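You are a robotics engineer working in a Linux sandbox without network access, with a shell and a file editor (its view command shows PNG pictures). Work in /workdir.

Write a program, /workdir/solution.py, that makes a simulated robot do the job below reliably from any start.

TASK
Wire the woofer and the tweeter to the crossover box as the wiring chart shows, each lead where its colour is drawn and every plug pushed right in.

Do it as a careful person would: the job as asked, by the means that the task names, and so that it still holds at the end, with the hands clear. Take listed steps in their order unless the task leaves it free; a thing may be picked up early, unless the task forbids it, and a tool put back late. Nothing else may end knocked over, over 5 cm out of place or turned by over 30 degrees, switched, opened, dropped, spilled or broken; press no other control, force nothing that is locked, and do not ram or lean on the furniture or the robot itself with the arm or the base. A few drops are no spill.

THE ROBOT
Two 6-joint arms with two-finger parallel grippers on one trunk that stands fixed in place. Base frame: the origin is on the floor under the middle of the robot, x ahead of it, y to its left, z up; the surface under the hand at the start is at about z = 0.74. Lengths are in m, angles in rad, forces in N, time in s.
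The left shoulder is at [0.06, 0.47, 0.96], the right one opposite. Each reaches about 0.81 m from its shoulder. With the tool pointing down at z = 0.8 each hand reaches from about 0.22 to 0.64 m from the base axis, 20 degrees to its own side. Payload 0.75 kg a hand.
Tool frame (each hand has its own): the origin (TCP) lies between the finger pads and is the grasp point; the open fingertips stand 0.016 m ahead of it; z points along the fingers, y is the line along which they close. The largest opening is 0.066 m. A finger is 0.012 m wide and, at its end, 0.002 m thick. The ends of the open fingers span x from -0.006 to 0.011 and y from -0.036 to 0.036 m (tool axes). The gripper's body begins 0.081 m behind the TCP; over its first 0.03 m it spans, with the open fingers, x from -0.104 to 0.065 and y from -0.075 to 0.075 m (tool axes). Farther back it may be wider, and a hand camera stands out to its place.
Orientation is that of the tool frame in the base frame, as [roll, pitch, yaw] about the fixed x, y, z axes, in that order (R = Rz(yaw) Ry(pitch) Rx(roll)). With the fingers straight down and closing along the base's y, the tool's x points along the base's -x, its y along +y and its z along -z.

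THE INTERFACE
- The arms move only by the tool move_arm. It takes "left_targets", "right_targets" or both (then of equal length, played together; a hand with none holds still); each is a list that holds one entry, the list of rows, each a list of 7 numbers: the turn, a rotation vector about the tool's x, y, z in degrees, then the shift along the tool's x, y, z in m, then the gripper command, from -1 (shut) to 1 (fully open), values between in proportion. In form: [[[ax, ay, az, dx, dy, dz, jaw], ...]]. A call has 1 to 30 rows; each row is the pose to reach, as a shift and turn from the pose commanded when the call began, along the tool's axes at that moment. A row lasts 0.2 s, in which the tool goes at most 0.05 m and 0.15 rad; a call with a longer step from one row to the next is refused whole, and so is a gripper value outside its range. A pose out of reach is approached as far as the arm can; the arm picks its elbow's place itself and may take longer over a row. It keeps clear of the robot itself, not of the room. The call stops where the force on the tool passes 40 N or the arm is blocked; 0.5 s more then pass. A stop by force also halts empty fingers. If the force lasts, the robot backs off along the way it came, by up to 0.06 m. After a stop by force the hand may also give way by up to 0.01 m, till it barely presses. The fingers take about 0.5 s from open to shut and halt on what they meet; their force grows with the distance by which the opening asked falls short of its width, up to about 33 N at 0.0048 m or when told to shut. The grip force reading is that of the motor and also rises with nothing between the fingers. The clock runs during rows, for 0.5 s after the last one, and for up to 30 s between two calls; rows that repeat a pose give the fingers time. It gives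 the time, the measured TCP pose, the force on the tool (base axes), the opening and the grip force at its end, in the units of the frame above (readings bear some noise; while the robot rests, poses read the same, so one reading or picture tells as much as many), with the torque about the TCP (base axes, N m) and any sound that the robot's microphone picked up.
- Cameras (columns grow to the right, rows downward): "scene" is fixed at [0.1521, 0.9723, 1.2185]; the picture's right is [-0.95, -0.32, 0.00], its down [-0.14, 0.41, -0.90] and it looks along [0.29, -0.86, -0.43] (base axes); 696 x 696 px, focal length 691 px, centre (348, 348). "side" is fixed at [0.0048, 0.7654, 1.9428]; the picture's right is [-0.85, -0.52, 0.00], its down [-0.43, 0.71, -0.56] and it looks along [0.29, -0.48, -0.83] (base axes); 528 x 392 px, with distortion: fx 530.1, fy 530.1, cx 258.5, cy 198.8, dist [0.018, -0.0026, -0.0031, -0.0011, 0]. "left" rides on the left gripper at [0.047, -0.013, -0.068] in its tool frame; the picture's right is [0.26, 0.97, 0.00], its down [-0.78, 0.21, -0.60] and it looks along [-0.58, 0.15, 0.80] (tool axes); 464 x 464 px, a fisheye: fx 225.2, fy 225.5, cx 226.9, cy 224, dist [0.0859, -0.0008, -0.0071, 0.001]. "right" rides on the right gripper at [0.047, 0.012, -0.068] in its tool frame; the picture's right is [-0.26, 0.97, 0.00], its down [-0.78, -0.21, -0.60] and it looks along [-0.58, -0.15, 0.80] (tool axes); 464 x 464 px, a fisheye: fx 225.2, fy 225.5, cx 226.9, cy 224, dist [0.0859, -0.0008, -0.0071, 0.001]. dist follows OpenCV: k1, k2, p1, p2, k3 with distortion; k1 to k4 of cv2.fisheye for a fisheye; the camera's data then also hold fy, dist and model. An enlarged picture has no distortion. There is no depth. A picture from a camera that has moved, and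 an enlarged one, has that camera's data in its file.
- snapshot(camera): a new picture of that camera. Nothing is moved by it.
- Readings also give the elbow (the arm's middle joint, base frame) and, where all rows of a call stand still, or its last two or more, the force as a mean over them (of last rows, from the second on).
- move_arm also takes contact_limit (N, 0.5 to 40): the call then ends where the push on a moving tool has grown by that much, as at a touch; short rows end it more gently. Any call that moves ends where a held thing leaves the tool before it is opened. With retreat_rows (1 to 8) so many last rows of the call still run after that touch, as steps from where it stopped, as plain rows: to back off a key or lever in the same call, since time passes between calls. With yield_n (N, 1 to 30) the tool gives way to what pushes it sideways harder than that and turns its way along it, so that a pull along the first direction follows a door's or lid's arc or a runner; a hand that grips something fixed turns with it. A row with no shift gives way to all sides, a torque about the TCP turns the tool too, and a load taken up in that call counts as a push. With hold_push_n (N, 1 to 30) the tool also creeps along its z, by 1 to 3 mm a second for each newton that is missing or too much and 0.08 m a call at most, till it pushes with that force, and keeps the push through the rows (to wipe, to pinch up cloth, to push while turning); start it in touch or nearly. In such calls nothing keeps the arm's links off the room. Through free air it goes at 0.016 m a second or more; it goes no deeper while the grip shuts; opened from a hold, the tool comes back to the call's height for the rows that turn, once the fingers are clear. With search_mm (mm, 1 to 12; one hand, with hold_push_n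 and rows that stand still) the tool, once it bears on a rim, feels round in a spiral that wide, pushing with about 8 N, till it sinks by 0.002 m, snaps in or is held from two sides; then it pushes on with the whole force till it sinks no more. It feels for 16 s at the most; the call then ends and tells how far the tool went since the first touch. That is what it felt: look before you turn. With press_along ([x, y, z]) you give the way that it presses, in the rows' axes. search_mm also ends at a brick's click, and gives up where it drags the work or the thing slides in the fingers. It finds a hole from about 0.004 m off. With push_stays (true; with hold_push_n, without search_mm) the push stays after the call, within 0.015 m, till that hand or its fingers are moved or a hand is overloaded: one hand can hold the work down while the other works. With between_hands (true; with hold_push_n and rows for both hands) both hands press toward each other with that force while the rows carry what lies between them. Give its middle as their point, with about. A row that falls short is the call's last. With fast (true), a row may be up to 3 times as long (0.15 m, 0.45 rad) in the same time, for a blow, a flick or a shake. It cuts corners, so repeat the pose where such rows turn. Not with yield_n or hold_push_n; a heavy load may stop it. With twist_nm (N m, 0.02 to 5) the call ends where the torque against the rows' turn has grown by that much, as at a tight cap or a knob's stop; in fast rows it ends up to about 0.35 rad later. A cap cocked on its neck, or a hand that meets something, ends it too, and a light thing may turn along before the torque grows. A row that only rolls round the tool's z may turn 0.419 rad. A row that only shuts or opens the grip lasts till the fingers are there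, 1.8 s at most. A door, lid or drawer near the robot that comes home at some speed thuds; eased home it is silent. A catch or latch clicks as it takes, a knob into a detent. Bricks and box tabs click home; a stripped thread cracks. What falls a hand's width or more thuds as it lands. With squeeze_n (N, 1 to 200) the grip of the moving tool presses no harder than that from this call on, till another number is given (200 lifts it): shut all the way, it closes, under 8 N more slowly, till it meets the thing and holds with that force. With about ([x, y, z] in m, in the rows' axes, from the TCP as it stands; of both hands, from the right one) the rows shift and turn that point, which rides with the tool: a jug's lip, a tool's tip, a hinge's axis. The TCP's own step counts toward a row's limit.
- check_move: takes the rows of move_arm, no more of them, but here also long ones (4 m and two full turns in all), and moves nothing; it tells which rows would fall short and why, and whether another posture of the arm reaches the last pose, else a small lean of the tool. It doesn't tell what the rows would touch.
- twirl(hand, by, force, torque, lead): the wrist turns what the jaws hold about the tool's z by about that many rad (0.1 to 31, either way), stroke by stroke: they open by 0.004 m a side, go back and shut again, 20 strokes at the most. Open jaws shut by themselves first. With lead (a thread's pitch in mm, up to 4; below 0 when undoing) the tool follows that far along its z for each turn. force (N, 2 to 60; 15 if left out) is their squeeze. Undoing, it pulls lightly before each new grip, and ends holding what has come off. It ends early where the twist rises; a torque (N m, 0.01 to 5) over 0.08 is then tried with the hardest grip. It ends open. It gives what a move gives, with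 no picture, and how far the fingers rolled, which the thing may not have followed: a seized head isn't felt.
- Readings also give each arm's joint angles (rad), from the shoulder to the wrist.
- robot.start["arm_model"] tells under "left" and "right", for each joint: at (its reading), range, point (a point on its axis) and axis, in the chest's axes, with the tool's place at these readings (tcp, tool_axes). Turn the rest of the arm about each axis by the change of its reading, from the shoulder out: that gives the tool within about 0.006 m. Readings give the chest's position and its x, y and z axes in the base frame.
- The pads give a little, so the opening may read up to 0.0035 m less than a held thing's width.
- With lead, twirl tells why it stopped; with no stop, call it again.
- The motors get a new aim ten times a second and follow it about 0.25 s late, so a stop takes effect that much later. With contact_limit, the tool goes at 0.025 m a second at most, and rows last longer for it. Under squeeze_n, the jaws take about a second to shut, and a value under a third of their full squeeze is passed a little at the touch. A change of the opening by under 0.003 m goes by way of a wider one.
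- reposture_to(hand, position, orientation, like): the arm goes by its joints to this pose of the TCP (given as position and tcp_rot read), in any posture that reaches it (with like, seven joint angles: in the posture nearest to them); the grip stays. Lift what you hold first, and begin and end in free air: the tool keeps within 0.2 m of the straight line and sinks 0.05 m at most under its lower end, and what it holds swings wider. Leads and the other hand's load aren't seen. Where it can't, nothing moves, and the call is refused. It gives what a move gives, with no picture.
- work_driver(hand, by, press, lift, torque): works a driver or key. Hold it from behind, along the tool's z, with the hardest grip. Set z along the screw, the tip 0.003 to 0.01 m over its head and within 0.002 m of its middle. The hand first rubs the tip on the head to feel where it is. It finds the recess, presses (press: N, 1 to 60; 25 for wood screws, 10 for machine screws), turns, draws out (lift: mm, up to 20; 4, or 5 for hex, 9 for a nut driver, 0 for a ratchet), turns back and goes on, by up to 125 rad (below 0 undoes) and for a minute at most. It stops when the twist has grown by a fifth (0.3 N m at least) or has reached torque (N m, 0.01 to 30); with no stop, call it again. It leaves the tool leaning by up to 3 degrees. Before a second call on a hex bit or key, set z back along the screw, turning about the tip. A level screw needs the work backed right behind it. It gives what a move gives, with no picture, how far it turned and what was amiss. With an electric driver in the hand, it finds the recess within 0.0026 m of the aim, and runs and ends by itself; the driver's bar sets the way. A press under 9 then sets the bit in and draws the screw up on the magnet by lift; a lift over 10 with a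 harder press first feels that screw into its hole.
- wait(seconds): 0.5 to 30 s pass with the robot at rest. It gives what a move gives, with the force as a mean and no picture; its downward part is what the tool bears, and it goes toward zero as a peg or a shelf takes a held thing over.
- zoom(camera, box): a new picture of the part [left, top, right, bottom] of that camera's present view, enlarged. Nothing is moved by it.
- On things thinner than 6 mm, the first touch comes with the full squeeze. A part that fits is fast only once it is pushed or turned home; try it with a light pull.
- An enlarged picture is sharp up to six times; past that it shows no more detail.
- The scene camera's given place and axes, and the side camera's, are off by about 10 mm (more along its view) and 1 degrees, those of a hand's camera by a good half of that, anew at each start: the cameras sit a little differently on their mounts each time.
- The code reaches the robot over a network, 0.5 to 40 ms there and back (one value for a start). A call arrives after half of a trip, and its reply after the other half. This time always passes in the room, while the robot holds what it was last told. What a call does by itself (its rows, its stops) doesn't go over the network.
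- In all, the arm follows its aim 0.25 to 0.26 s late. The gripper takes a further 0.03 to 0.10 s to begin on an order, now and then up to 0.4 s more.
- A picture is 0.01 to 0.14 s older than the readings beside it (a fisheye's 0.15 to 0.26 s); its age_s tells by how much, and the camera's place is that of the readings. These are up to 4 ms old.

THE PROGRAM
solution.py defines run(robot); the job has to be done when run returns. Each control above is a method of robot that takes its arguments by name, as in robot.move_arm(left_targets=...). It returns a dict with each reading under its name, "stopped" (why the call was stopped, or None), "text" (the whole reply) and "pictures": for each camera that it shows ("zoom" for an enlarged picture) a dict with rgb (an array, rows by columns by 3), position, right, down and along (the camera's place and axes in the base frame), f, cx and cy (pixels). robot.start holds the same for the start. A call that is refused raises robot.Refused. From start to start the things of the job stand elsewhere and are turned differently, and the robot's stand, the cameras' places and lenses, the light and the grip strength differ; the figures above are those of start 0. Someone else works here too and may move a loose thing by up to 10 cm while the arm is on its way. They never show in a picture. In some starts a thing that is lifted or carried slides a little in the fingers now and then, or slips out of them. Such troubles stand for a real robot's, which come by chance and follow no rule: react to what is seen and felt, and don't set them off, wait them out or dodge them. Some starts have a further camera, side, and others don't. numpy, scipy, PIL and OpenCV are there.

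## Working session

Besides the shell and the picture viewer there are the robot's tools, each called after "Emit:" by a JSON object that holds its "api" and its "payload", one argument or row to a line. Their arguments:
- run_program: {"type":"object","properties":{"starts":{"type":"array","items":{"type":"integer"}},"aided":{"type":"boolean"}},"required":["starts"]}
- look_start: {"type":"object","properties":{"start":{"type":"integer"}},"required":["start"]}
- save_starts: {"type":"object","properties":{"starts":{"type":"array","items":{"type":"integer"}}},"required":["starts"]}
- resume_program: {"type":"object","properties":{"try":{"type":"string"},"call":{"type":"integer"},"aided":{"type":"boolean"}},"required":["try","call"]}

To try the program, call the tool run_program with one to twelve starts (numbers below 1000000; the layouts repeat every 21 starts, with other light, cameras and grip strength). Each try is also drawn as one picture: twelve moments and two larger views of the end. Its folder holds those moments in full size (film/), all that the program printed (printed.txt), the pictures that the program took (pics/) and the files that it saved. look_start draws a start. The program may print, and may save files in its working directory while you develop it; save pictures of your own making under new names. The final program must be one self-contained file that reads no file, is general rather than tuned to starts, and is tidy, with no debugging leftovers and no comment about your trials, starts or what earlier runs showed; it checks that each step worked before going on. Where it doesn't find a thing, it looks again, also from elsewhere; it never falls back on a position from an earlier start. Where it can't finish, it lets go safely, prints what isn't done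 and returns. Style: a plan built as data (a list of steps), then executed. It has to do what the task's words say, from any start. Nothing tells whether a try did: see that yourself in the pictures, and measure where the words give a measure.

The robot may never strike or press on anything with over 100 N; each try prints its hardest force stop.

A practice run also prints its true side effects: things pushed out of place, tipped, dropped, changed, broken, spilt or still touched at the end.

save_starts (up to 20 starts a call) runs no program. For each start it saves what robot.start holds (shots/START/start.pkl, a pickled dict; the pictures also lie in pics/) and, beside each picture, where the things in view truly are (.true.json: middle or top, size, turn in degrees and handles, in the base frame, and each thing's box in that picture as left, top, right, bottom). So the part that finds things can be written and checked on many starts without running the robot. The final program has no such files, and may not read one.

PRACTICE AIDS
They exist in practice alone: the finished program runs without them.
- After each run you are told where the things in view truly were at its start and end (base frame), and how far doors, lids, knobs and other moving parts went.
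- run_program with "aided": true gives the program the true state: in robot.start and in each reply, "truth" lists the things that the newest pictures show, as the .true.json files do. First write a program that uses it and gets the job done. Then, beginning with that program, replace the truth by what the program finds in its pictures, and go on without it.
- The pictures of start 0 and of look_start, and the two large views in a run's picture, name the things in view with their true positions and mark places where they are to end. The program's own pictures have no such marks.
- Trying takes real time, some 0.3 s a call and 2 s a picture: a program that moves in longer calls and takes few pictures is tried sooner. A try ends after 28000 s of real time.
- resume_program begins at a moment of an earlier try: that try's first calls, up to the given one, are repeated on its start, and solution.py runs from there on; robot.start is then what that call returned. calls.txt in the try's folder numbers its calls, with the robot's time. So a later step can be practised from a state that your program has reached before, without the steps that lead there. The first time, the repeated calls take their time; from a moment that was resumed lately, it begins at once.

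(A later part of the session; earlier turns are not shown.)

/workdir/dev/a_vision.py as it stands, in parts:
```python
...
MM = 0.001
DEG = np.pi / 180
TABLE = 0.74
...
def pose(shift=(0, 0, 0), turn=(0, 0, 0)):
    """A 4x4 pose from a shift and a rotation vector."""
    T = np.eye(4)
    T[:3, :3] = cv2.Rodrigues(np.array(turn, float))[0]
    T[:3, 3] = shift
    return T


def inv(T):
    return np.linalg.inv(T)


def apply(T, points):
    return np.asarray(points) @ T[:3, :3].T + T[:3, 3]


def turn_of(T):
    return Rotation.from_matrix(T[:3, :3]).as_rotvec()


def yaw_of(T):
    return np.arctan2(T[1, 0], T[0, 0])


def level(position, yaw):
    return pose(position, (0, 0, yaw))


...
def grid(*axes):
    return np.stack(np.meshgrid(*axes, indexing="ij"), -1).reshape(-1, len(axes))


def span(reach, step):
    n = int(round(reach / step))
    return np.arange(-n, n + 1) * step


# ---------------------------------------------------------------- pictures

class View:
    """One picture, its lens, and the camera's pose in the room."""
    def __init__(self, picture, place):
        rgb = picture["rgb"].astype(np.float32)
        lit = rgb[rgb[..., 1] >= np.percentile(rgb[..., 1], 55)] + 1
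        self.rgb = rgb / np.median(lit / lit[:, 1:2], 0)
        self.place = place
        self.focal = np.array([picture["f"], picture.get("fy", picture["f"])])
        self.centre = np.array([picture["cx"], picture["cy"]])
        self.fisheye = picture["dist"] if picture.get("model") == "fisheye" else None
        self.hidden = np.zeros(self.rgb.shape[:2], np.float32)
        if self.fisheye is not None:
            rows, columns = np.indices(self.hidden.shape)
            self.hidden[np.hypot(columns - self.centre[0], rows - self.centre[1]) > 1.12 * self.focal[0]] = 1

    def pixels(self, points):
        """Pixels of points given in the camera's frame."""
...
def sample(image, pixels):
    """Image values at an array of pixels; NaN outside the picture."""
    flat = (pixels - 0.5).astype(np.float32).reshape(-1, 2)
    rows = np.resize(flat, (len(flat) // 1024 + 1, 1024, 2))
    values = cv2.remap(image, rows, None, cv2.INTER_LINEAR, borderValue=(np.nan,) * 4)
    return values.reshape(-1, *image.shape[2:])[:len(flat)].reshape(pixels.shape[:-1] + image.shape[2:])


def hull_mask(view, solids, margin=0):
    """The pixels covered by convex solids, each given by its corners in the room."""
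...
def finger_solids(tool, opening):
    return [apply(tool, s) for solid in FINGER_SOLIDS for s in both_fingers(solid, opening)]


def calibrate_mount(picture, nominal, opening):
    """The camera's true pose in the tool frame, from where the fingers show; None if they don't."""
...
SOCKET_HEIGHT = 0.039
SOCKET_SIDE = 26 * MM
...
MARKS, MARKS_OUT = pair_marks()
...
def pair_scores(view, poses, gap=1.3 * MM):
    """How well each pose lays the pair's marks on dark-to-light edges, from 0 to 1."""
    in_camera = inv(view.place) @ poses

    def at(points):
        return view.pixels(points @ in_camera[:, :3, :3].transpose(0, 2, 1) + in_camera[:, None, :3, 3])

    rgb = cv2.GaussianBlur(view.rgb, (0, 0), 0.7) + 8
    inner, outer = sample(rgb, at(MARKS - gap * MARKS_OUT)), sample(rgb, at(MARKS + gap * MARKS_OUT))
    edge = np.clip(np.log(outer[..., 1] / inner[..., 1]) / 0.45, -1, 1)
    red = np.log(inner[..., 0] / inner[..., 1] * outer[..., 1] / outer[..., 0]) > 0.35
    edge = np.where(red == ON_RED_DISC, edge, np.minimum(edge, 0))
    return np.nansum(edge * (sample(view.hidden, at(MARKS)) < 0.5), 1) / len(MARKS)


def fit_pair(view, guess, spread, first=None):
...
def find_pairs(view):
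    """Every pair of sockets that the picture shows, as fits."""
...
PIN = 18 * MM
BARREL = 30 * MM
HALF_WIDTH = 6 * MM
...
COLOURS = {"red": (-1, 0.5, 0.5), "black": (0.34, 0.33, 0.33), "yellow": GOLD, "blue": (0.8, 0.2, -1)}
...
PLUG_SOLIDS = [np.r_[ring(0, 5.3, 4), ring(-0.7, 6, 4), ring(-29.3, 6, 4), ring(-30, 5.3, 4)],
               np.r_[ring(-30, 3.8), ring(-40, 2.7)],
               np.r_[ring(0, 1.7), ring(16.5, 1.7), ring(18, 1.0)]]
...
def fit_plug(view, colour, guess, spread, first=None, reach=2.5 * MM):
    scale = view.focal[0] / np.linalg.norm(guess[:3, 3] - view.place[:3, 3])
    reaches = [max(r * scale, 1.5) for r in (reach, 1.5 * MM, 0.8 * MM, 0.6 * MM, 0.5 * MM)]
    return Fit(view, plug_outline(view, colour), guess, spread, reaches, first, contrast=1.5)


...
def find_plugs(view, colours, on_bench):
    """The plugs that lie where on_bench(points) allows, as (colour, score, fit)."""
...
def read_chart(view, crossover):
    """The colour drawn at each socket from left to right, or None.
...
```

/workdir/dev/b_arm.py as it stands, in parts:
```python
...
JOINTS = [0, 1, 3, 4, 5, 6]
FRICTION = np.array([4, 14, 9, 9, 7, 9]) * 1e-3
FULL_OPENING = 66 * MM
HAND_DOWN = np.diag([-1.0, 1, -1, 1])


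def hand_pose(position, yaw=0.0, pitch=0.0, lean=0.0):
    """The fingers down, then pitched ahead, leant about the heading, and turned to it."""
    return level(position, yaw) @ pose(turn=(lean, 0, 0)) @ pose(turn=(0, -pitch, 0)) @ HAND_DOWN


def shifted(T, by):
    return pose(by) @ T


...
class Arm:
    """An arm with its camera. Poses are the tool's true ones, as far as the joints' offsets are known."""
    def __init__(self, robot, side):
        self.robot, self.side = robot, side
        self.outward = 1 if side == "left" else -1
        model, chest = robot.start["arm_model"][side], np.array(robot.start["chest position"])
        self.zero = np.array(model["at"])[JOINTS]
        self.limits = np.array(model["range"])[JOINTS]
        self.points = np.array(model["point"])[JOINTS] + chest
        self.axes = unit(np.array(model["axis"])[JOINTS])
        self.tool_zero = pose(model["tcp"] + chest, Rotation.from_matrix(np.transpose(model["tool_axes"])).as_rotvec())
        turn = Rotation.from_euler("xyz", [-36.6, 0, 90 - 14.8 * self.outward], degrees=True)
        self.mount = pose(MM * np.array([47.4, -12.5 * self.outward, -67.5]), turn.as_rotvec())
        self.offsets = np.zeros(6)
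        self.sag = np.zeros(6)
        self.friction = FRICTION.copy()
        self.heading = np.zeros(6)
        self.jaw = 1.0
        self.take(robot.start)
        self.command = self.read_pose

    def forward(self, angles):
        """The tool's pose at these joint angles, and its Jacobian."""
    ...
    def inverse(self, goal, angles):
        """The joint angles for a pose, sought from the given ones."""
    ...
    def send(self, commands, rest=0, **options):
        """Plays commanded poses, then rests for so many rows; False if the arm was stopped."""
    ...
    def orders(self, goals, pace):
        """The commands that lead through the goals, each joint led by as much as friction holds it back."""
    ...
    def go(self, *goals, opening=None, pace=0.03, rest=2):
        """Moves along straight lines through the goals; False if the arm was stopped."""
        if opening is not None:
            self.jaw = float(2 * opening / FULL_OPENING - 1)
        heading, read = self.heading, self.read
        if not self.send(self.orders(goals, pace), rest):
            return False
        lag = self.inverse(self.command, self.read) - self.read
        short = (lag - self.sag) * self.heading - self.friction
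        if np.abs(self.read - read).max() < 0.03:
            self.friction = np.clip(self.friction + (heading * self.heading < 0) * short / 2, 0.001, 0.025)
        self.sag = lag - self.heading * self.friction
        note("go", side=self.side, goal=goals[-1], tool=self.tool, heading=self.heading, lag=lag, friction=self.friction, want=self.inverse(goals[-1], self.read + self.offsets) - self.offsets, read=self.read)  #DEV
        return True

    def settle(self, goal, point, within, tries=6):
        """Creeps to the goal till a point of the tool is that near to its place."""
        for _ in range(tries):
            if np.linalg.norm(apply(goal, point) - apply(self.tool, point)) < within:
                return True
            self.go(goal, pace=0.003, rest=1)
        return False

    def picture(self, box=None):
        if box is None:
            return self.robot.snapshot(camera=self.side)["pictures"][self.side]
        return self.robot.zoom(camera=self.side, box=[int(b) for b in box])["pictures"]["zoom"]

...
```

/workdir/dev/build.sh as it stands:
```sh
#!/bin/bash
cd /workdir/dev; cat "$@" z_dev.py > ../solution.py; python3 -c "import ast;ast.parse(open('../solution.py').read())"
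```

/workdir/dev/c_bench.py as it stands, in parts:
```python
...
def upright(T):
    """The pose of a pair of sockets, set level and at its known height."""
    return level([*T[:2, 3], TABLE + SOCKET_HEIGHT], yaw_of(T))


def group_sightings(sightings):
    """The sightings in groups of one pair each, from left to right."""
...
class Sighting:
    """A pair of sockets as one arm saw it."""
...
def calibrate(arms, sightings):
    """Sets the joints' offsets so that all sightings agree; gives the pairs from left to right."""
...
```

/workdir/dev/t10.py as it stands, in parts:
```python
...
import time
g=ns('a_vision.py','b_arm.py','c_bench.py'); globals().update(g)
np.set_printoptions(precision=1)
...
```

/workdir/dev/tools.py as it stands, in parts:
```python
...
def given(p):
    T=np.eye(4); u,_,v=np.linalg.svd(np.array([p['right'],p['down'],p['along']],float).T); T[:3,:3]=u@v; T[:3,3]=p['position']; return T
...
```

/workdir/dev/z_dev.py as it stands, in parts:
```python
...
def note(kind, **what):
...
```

View /workdir/tmp/m.jpg

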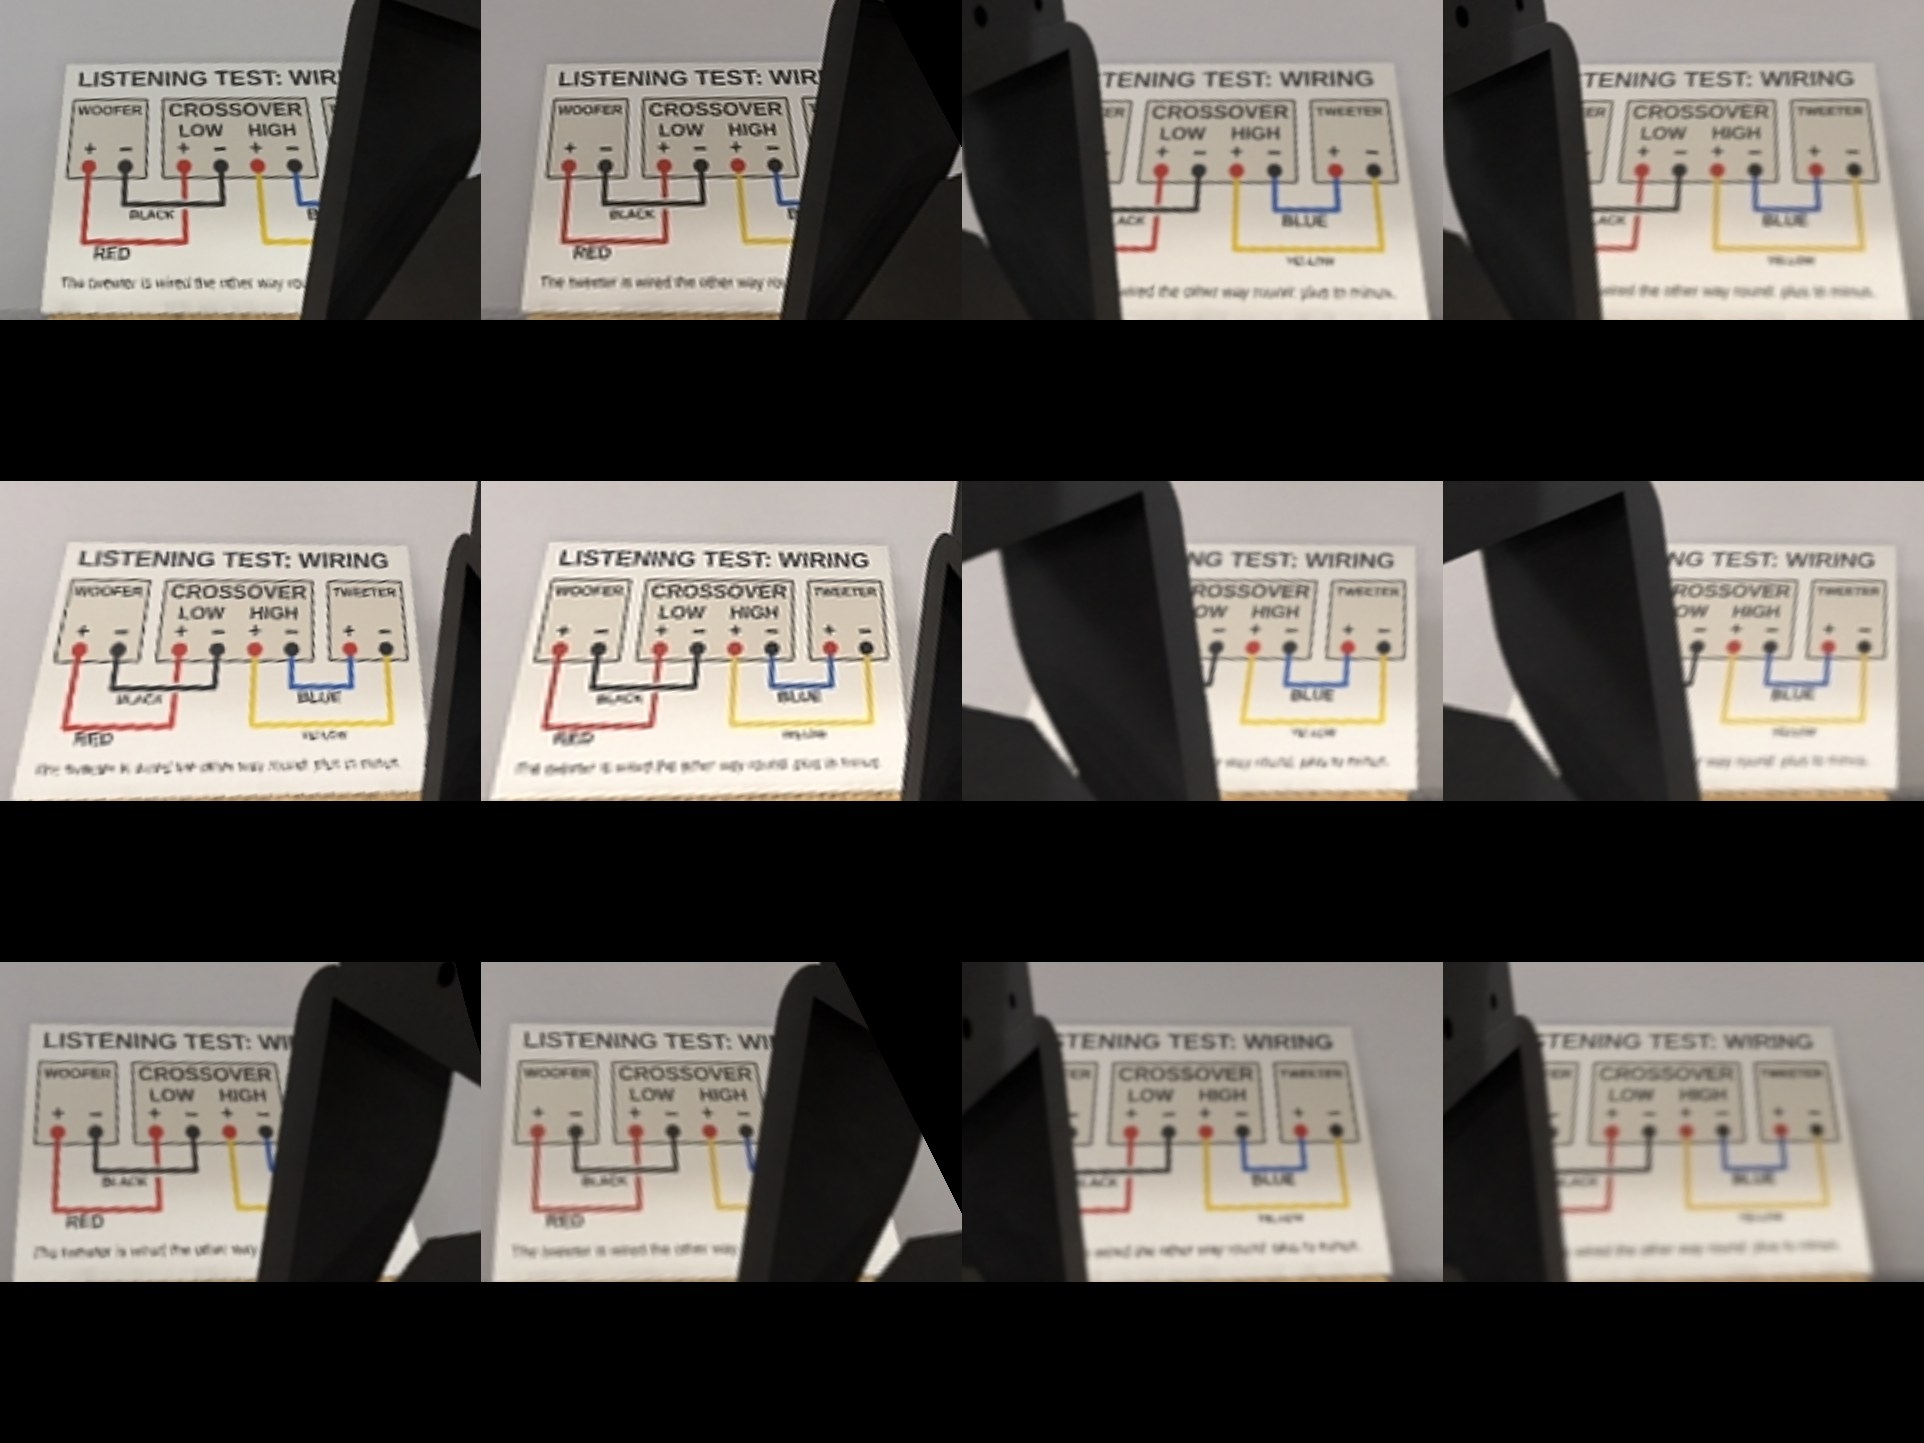

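```bash
cd /workdir/dev; python3 - <<'E'
s=open('a_vision.py').read()
s=s.replace("> 1.12 * self.focal[0]","> 1.19 * self.focal[0]")
s=s.replace('''    return np.nansum(edge * (sample(view.hidden, at(MARKS)) < 0.5), 1) / len(MARKS)''','''    seen = sample(view.hidden, at(MARKS)) < 0.5
    return np.nansum(edge * seen, 1) / np.maximum(seen.sum(1), 0.4 * len(MARKS))''')
open('a_vision.py','w').write(s)
s=open('b_arm.py').read()
i=s.index("    def picture(")
s=s[:i]+'''    def posture(self, goal):
        """The joint angles for a pose, with the elbow up and the wrist bent down."""
        way = apply(goal, (0, 0, -WRIST)) - self.points[1]
        waist = -np.arctan2(way[1], way[0])
        roll = (waist + np.arctan2(-goal[0, 1], goal[1, 1]) + np.pi) % (2 * np.pi) - np.pi
        return self.inverse(goal, np.array([waist, 0.3, 1.5, 0, 1.1, roll]))

    def strain(self, goal):
        """0 for a pose that the arm takes with ease, over 1 for one that it should not try."""
        stretch = (np.linalg.norm(apply(goal, (0, 0, -WRIST)) - self.points[1]) - 0.55) / 0.045
        if stretch > 1:
            return stretch ** 2
        angles = self.posture(goal)
        room = np.minimum(angles - self.limits[:, 0], self.limits[:, 1] - angles).min()
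        return max(0, stretch, (0.5 - angles[4]) / 0.35, (0.3 - room) / 0.2) ** 2

    def travel(self, goal, height, opening=None):
        """Goes up to that height, across, and down to the goal, turning the way that the joints can."""
        start = self.tool
        first, last = (shifted(T, (0, 0, max(0, height - T[2, 3]))) for T in (start, goal))
        goals = [first]
        for share in (0.25, 0.5, 0.75):
            T = self.forward((self.read + self.offsets) * (1 - share) + self.posture(last) * share)[0]
            T[:3, 3] = first[:3, 3] * (1 - share) + last[:3, 3] * share
            goals += [T] * bool(np.linalg.norm(turn_of(inv(start) @ goal)) > 0.6)
        return self.go(*goals, last, goal, opening=opening)

    def grip(self, opening, rest=4):
        self.jaw = float(2 * opening / FULL_OPENING - 1)
        self.send([self.command], rest)

    def look(self, at=None, size=0.0):
        """A new view from the hand's camera, enlarged to size about a point if one is given."""
        place = self.tool @ self.mount
        if at is None:
            picture = self.robot.snapshot(camera=self.side)["pictures"][self.side]
        else:
            half = np.clip(self.lens.focal[0] * size / 2 / np.linalg.norm(at - place[:3, 3]), 40, 150)
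            middle = np.clip(self.lens.pixels(apply(inv(place), at)), half, len(self.lens.rgb) - half)
            box = np.r_[middle - half, middle + half].round().astype(int).tolist()
            picture = self.robot.zoom(camera=self.side, box=box)["pictures"]["zoom"]
        view = View(picture, place)
        view.hidden += hull_mask(view, finger_solids(self.tool, self.opening), 1)
        note("look", side=self.side, view=view, tool=self.tool, read=self.read, opening=self.opening, mount=self.mount, offsets=self.offsets)  #DEV
        return view
'''
s=s.replace("FULL_OPENING = 66 * MM\n","FULL_OPENING = 66 * MM\nWRIST = 0.2\n")
s=s.replace("        self.offsets = np.zeros(6)\n","        self.lens = View(robot.start[\"pictures\"][side], np.eye(4))\n        self.offsets = np.zeros(6)\n")
s=s.replace("FRICTION = np.array([4, 14, 9, 9, 7, 9]) * 1e-3","FRICTION = np.array([2.5, 16, 6.5, 2, 3, 2]) * 1e-3")
s=s.replace('''        heading, read = self.heading, self.read
''','''        heading, read = self.heading, self.read
''')
s=s.replace('''            self.friction = np.clip(self.friction + (heading * self.heading < 0) * short / 2, 0.001, 0.025)
''','''            learnt = self.friction + (heading * self.heading < 0) * short * [0.1, 0.4, 0.2, 0.1, 0.1, 0.1]
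            self.friction = np.clip(learnt, FRICTION / 2, FRICTION * 1.6)
''')
open('b_arm.py','w').write(s)
E
cat > d_job.py <<'E'


# ---------------------------------------------------------------- the job

CLEAR = TABLE + 0.125
GRIP_BACK = 17 * MM
NAMES = [box + pole for box in ("woofer", "LOW", "HIGH", "tweeter") for pole in (" +", " -")]


class Trouble(Exception):
    """A step did not work; the text says what was seen or felt."""


def plug_in_hand(pitch):
    """A plug's pose in the frame of a tool that takes it from the table at this pitch."""
    pad = np.array([3.4 * MM, 0, 16 * MM - (5.6 * MM - 5.2 * MM * np.sin(pitch)) / np.cos(pitch)])
    return pose(pad) @ inv(hand_pose((-GRIP_BACK, 0, 0), pitch=pitch))


def lying(T):
    """The pose of a plug, set flat on the table."""
    return level([*T[:2, 3], TABLE + HALF_WIDTH], yaw_of(T))


def middle(plug):
    return apply(plug, (-BARREL / 2, 0, 0))


class Job:
    def __init__(self, robot):
        self.robot = robot
        self.arms = [Arm(robot, "left"), Arm(robot, "right")]
        self.working = None
        self.pairs = []
        self.chart = None
        self.loose = {colour: [] for colour in COLOURS}
        self.seated = set()

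    # ------------------------------------------------------------ getting about

    def park(self, arm):
        arm.travel(hand_pose((0.32, 0.44 * arm.outward, 0.97), pitch=10 * DEG), CLEAR + 0.03, FULL_OPENING)

    def use(self, arm):
        """Makes room for this arm."""
        if self.working not in (None, arm):
            self.park(self.working)
        self.working = arm
        return arm

    def socket(self, index):
        return self.pairs[index // 2] @ pose((0, SOCKET_SIDE * (1 - 2 * (index % 2)), 0))

    def seated_solids(self):
        return [apply(self.socket(index), solid * [1, 1.3, 1.3]) for index in self.seated for solid in PLUG_SOLIDS[:2]]

    def on_bench(self, points):
        """Which points lie on the open table before the boxes."""
        free = (np.abs(points[:, 1]) < 0.65) & (points[:, 0] > 0.15)
        for pair in self.pairs:
            local = apply(inv(pair), points)
            free &= (local[:, 0] < -2 * MM) | (np.abs(local[:, 1]) > 0.11)
        return free & (points[:, 0] < max(pair[0, 3] for pair in self.pairs) + 0.06)

    # ------------------------------------------------------------ looking round

    def calibrate_cameras(self):
        for arm in self.arms:
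            self.park(arm)
            for turn in (0, 25, -25):
                mount = calibrate_mount(self.robot.snapshot(camera=arm.side)["pictures"][arm.side], arm.mount, arm.opening)
                if mount is not None:
                    arm.mount = mount
                    break
                arm.go(arm.tool @ pose(turn=(0, 0, turn * DEG)))
            else:
                raise Trouble(f"the {arm.side} camera does not show its fingers")

    def find_boxes(self):
        sightings = []
        for arm in self.arms:
            self.use(arm)
            for y in (0.29, 0.07):
                arm.travel(hand_pose((0.36, y * arm.outward, 0.88), pitch=42 * DEG), CLEAR, FULL_OPENING)
                for side in (0.075, -0.075):
                    view = arm.look(np.array([0.52, y * arm.outward + side, TABLE + SOCKET_HEIGHT]), 0.26)
                    sightings += [Sighting(arm, fit) for fit in find_pairs(view)]
        if len(group_sightings(sightings)) != 4:
            raise Trouble("the four pairs of sockets are not all in sight")
        self.pairs = calibrate(self.arms, sightings)
        for arm in self.arms[::-1]:
            for pair in self.pairs[::-arm.outward]:
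                spot = pair @ hand_pose((-0.085, 0, 0.05), pitch=22 * DEG)
                if arm.strain(spot) < 1:
                    self.use(arm).travel(spot, CLEAR)
                    sightings += [Sighting(arm, fit) for fit in find_pairs(arm.look(pair[:3, 3] - (0, 0, 0.01), 0.14))]
        self.pairs = calibrate(self.arms, sightings)
        note("pairs", pairs=self.pairs, n=len(sightings), offsets=[a.offsets for a in self.arms])  #DEV

    def find_wiring(self):
        crossover = upright((self.pairs[1] + self.pairs[2]) / 2)
        for arm in sorted(self.arms, key=lambda arm: -arm.outward * crossover[1, 3]):
            for back, yaw in ((0.14, 0), (0.2, 8), (0.2, -8)):
                spot = crossover @ hand_pose((-back, -0.02 * arm.outward, 0.14), (yaw - 5 * arm.outward) * DEG, 35 * DEG)
                self.use(arm).travel(spot, CLEAR, FULL_OPENING)
                self.chart = read_chart(arm.look(apply(crossover, (0.25, 0, 0.13)), 0.48), crossover)
                if self.chart:
                    return
        raise Trouble("the wiring chart could not be read")

    def plugs_in(self, view, colours):
        view.hidden += hull_mask(view, self.seated_solids(), 1)
        found = find_plugs(view, colours, self.on_bench)
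        note("plugs", found=[(c, s, f.pose, f.share) for c, s, f in found], fits=[(f.pose, f.points, f.good, f.seen) for _, _, f in found])  #DEV
        return [(colour, score, fit.pose) for colour, score, fit in found if fit.share > 0.45]

    def find_leads(self):
        found = []
        for arm in sorted(self.arms, key=lambda arm: arm is not self.working):
            for y in (0.06, 0.24, 0.42):
                self.use(arm).travel(hand_pose((0.31, y * arm.outward, 0.93), pitch=12 * DEG), CLEAR, FULL_OPENING)
                found += self.plugs_in(arm.look(), COLOURS)
        self.loose = {colour: [] for colour in COLOURS}
        for colour, _, plug in sorted(found, key=lambda f: -f[1]):
            known = self.loose[colour]
            if len(known) < 2 and all(np.linalg.norm(middle(plug) - middle(other)) > 0.022 for other in known):
                known.append(lying(plug))
        note("loose", loose=self.loose)  #DEV

    # ------------------------------------------------------------ one plug

    def best_hold(self, plug, index):
        """The (cost, arm, pitch, lean) with which the plug is most easily taken and put into that socket."""
        choices = []
        for arm in self.arms:
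            for pitch in np.array([14, 19, 24, 30, 36]) * DEG:
                tool = inv(plug_in_hand(pitch))
                taking = max(arm.strain(shifted(plug @ tool, (0, 0, lift))) for lift in (0, 0.11))
                for lean in np.array([0, 10, 20]) * DEG * -arm.outward if taking < 4 else []:
                    seated = self.socket(index) @ pose((5 * MM, 0, 0), (lean, 0, 0)) @ tool
                    putting = max(arm.strain(shifted(seated, by)) for by in ((0, 0, 0), (-0.03, 0, 0.05)))
                    choices.append((taking + putting + 1.2 * pitch ** 2 + 2 * lean ** 2, arm, pitch, lean))
        return min(choices, key=lambda choice: choice[0])

    def refind(self, arm, colour, plug, size):
        """The plug of that colour that now lies nearest to where it was."""
        found = [T for _, _, T in self.plugs_in(arm.look(middle(plug), size), [colour])]
        if not found:
            raise Trouble(f"the {colour} plug is not where it lay")
        return min(found, key=lambda T: np.linalg.norm(middle(T) - middle(plug)))

    def take(self, arm, colour, plug, pitch):
        """Picks the plug up; gives its pose in the tool frame."""
        held = plug_in_hand(pitch)
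        arm.travel(shifted(plug @ inv(held), (0, 0, 0.06)), CLEAR, 40 * MM)
        plug = self.refind(arm, colour, plug, 0.15)
        plug = level(plug[:3, 3], yaw_of(plug))
        arm.go(shifted(plug @ inv(held), (0, 0, 0.02)), opening=28 * MM, pace=0.015)
        plug = self.refind(arm, colour, plug, 0.085)
        plug = level(plug[:3, 3], yaw_of(plug))
        arm.go(plug @ inv(held), pace=0.006, rest=0)
        arm.settle(plug @ inv(held), middle(held), 1.5 * MM, 3)
        view = arm.look(middle(plug), 0.075)
        fit = fit_plug(view, colour, plug, [2 * MM] * 3 + [2 * DEG, 1 * DEG, 3 * DEG])
        note("fit", what="down", fits=[(fit.pose, fit.points, fit.good, fit.seen)], held=inv(arm.tool) @ fit.pose, share=fit.share)  #DEV
        held = inv(arm.tool) @ fit.pose
        arm.grip(0)
        arm.go(shifted(arm.tool, (0, 0, 0.05)), pace=0.012)
        return self.check_hold(arm, colour, held)

    def check_hold(self, arm, colour, held, view=None):
        """The plug's pose in the tool frame, as a picture shows it."""
        if not 9 * MM < arm.opening < 13.5 * MM:
            raise Trouble(f"the fingers are {arm.opening / MM:.0f} mm apart, which is not the width of a plug")
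        pitch = np.arctan2(held[2, 0], -held[0, 0])
        held = pose(held[:3, 3] * [1, 0, 1]) @ inv(hand_pose((0, 0, 0), pitch=pitch))
        guess = arm.tool @ held
        view = view or arm.look(apply(guess, (-0.012, 0, 0)), 0.065)
        fit = fit_plug(view, colour, guess, [3 * MM, 0.3 * MM, 2 * MM, 2 * DEG, 4 * DEG, 0.7 * DEG], reach=2 * MM)
        note("fit", what="hold", fits=[(fit.pose, fit.points, fit.good, fit.seen)], held=inv(arm.tool) @ fit.pose, share=fit.share, cov=fit.covariance)  #DEV
        return inv(arm.tool) @ fit.pose

    def sight_pair(self, arm, index, reach, size):
        """Finds the pair with this socket again, within reach of where it was."""
        pair = self.pairs[index // 2]
        view = arm.look(pair[:3, 3] - (0, 0, 0.01), size)
        view.hidden += hull_mask(view, self.seated_solids(), 1)
        shifts = grid(span(reach, 1.5 * MM), span(reach, 1.5 * MM), span(3 * MM, 1.5 * MM))
        scores = pair_scores(view, np.array([pair @ pose(shift) for shift in shifts]))
        fit = fit_pair(view, pair, [5 * MM, 5 * MM, 2 * MM, 0.5 * DEG, 0.5 * DEG, 2 * DEG], np.r_[shifts[np.argmax(scores)], 0, 0, 0])
        note("fit", what="pair", fits=[(fit.pose, fit.points, fit.good, fit.seen)], change=fit.change, share=fit.share, cov=fit.covariance, score=scores.max())  #DEV
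        if fit.good.sum() < 40:
            raise Trouble(f"the socket {NAMES[index]} is not where it was")
        self.pairs[index // 2] = fit.pose
E
cat > x_exp2.py <<'E'


def run(robot):
    job = Job(robot)
    job.calibrate_cameras(); job.find_boxes(); job.find_wiring(); job.find_leads()
    print(job.chart, {c: len(v) for c, v in job.loose.items()})
    for index, k in ((3, 1), (4, 0)):
        colour = job.chart[index]
        plug = sorted(job.loose[colour], key=lambda T: -T[1, 3])[k]
        cost, arm, pitch, lean = job.best_hold(plug, index)
        print(colour, cost, arm.side, pitch / DEG, lean / DEG)
        job.use(arm)
        held = job.take(arm, colour, plug, pitch)

        def at(x, y=0, z=0):
            return job.socket(index) @ pose((x - PIN, y, z), (lean, 0, 0)) @ inv(held)

        def tip():
            return apply(inv(job.socket(index)) @ arm.tool @ held, (PIN, 0, 0)) / MM

        arm.travel(at(-0.04, 0, 0.075), CLEAR)
        job.sight_pair(arm, index, 0.015, 0.16)
        arm.go(at(-0.008, 0, 0.045), pace=0.015)
        job.sight_pair(arm, index, 0.004, 0.11)
        held = job.check_hold(arm, colour, held)
        for dy, dz in ((4, 0), (3, 0), (0, 2.5), (2, 0), (0, -2), (0, 0)):
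            arm.go(at(-0.005, dy * MM, dz * MM), pace=0.01, rest=0)
            arm.settle(at(-0.005, dy * MM, dz * MM), apply(held, (PIN, 0, 0)), 1.0 * MM, 5)
            a = tip()
            arm.send([], 1)
            arm.look(job.socket(index)[:3, 3], 0.07)
            goal = at(0.007, dy * MM, dz * MM)
            arm.send(arm.orders([goal], 0.003), 2)
            print(dy, dz, "before", a, "after", tip(), arm.reply[arm.side + "_wrist_force"], arm.reply["stopped"])
            arm.look(job.socket(index)[:3, 3], 0.07)
            held = job.check_hold(arm, colour, held)
            if tip()[0] > 4 and (dy or dz):
                print("in")
        for x in (0.012, 0.016, 0.019, 0.022, 0.025, 0.028):
            arm.send(arm.orders([at(x)], 0.003)[-1:], 2)
            print(x, tip(), arm.reply[arm.side + "_wrist_force"], arm.reply["stopped"], [l for l in arm.reply["text"].split("\n") if ":" not in l or "sound" in l])
            arm.look(job.socket(index)[:3, 3], 0.07)
        arm.send(arm.orders([at(0.018)], 0.003)[-1:], 2)
        arm.grip(26 * MM)
        arm.look(job.socket(index)[:3, 3], 0.09)
        arm.go(shifted(arm.tool, (-0.005, 0, 0.05)), pace=0.015)
        arm.look(job.socket(index)[:3, 3], 0.12)
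        job.seated.add(index)
    job.park(arm)
E
./build.sh a_vision.py b_arm.py c_bench.py d_job.py x_exp2.py
```

```text
(no output)
```

Emit:
{"api": "run_program", "payload": {
  "starts": [0],
  "aided": true
}}

```text
start 0: the program ran to its end; ended at 92 s after 46 calls; force stops 0; side effects: none; picture: runs/007_start0/film.png
truly, at the start (base frame, m): red test lead middle [0.345, 0.389, 0.743]; red plug middle [0.413, 0.482, 0.746], turned -56.0 degrees; red plug middle [0.457, 0.415, 0.746], turned -56.0 degrees; black test lead middle [0.321, 0.172, 0.743]; black plug middle [0.385, 0.268, 0.746], turned -54.0 degrees; black plug middle [0.432, 0.203, 0.746], turned -54.0 degrees; yellow test lead middle [0.337, 0.053, 0.743]; yellow plug middle [0.441, 0.102, 0.746], turned -85.0 degrees; yellow plug middle [0.447, 0.022, 0.746], turned -85.0 degrees; blue test lead middle [0.26, -0.128, 0.742]; blue plug middle [0.357, -0.067, 0.746], turned -78.0 degrees; blue plug middle [0.374, -0.145, 0.746], turned -78.0 degrees; tweeter test box middle [0.597, -0.121, 0.784], turned -89.0 degrees; woofer test box middle [0.595, 0.369, 0.784], turned -86.0 degrees; crossover box middle [0.573, 0.136, 0.782], turned -90.0 degrees
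truly, at the end (base frame, m): red test lead middle [0.345, 0.389, 0.743]; red plug middle [0.413, 0.482, 0.746], turned -56.0 degrees; red plug middle [0.457, 0.415, 0.746], turned -56.0 degrees; black test lead middle [0.321, 0.172, 0.743]; black plug middle [0.385, 0.268, 0.746], turned -54.0 degrees; black plug middle [0.432, 0.203, 0.746], turned -54.0 degrees; yellow test lead middle [0.337, 0.053, 0.743]; yellow plug middle [0.441, 0.102, 0.746], turned -85.0 degrees; yellow plug middle [0.447, 0.022, 0.746], turned -85.0 degrees; blue test lead middle [0.26, -0.128, 0.742]; blue plug middle [0.357, -0.067, 0.746], turned -78.0 degrees; blue plug middle [0.374, -0.145, 0.746], turned -78.0 degrees; thumb nut middle [0.36, -0.435, 0.747], turned -90.0 degrees; crossover box middle [0.573, 0.136, 0.782], turned -90.0 degrees; woofer test box middle [0.595, 0.369, 0.784], turned -86.0 degrees; thumb nut middle [0.39, -0.51, 0.747], turned -90.0 degrees
('red', 'black', 'red', 'black', 'yellow', 'blue', 'blue', 'yellow') {'red': 2, 'black': 2, 'yellow': 2, 'blue': 2}
black 0.07164601713383385 left 14.0 -0.0
Traceback (most recent call last):
  File "solution.py", line 976, in run
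    _run(Spy(robot))
    ~~~~^^^^^^^^^^^^
  File "solution.py", line 900, in run
    held = job.take(arm, colour, plug, pitch)
  File "solution.py", line 852, in take
    plug = self.refind(arm, colour, plug, 0.085)
  File "solution.py", line 842, in refind
    raise Trouble(f"the {colour} plug is not where it lay")
<run_path>.Trouble: the black plug is not where it lay
```

```bash
cd /workdir; ls; ls dev runs; wc -l dev/*.py; cat dev/build.sh
```

```text
dev
pics
runs
shots
solution.py
start0
tmp
dev:
a_vision.py
b_arm.py
build.sh
c_bench.py
d_job.py
t1.py
t10.py
t11.py
t2.py
t3.py
t4.py
t5.py
t6.py
t7.py
t8.py
t9.py
tools.py
x_exp1.py
x_exp2.py
z_dev.py

runs:
003_start0
004_start0
005_start0
005_start5
005_start9
006_start1
006_start16
006_start8
007_start0
  462 dev/a_vision.py
  181 dev/b_arm.py
   50 dev/c_bench.py
  194 dev/d_job.py
   20 dev/t1.py
   36 dev/t10.py
   14 dev/t11.py
   15 dev/t2.py
   28 dev/t3.py
   24 dev/t4.py
   26 dev/t5.py
   23 dev/t6.py
   27 dev/t7.py
   15 dev/t8.py
   20 dev/t9.py
   49 dev/tools.py
   31 dev/x_exp1.py
   49 dev/x_exp2.py
   44 dev/z_dev.py
 1308 total
#!/bin/bash
cd /workdir/dev; cat "$@" z_dev.py > ../solution.py; python3 -c "import ast;ast.parse(open('../solution.py').read())"
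```

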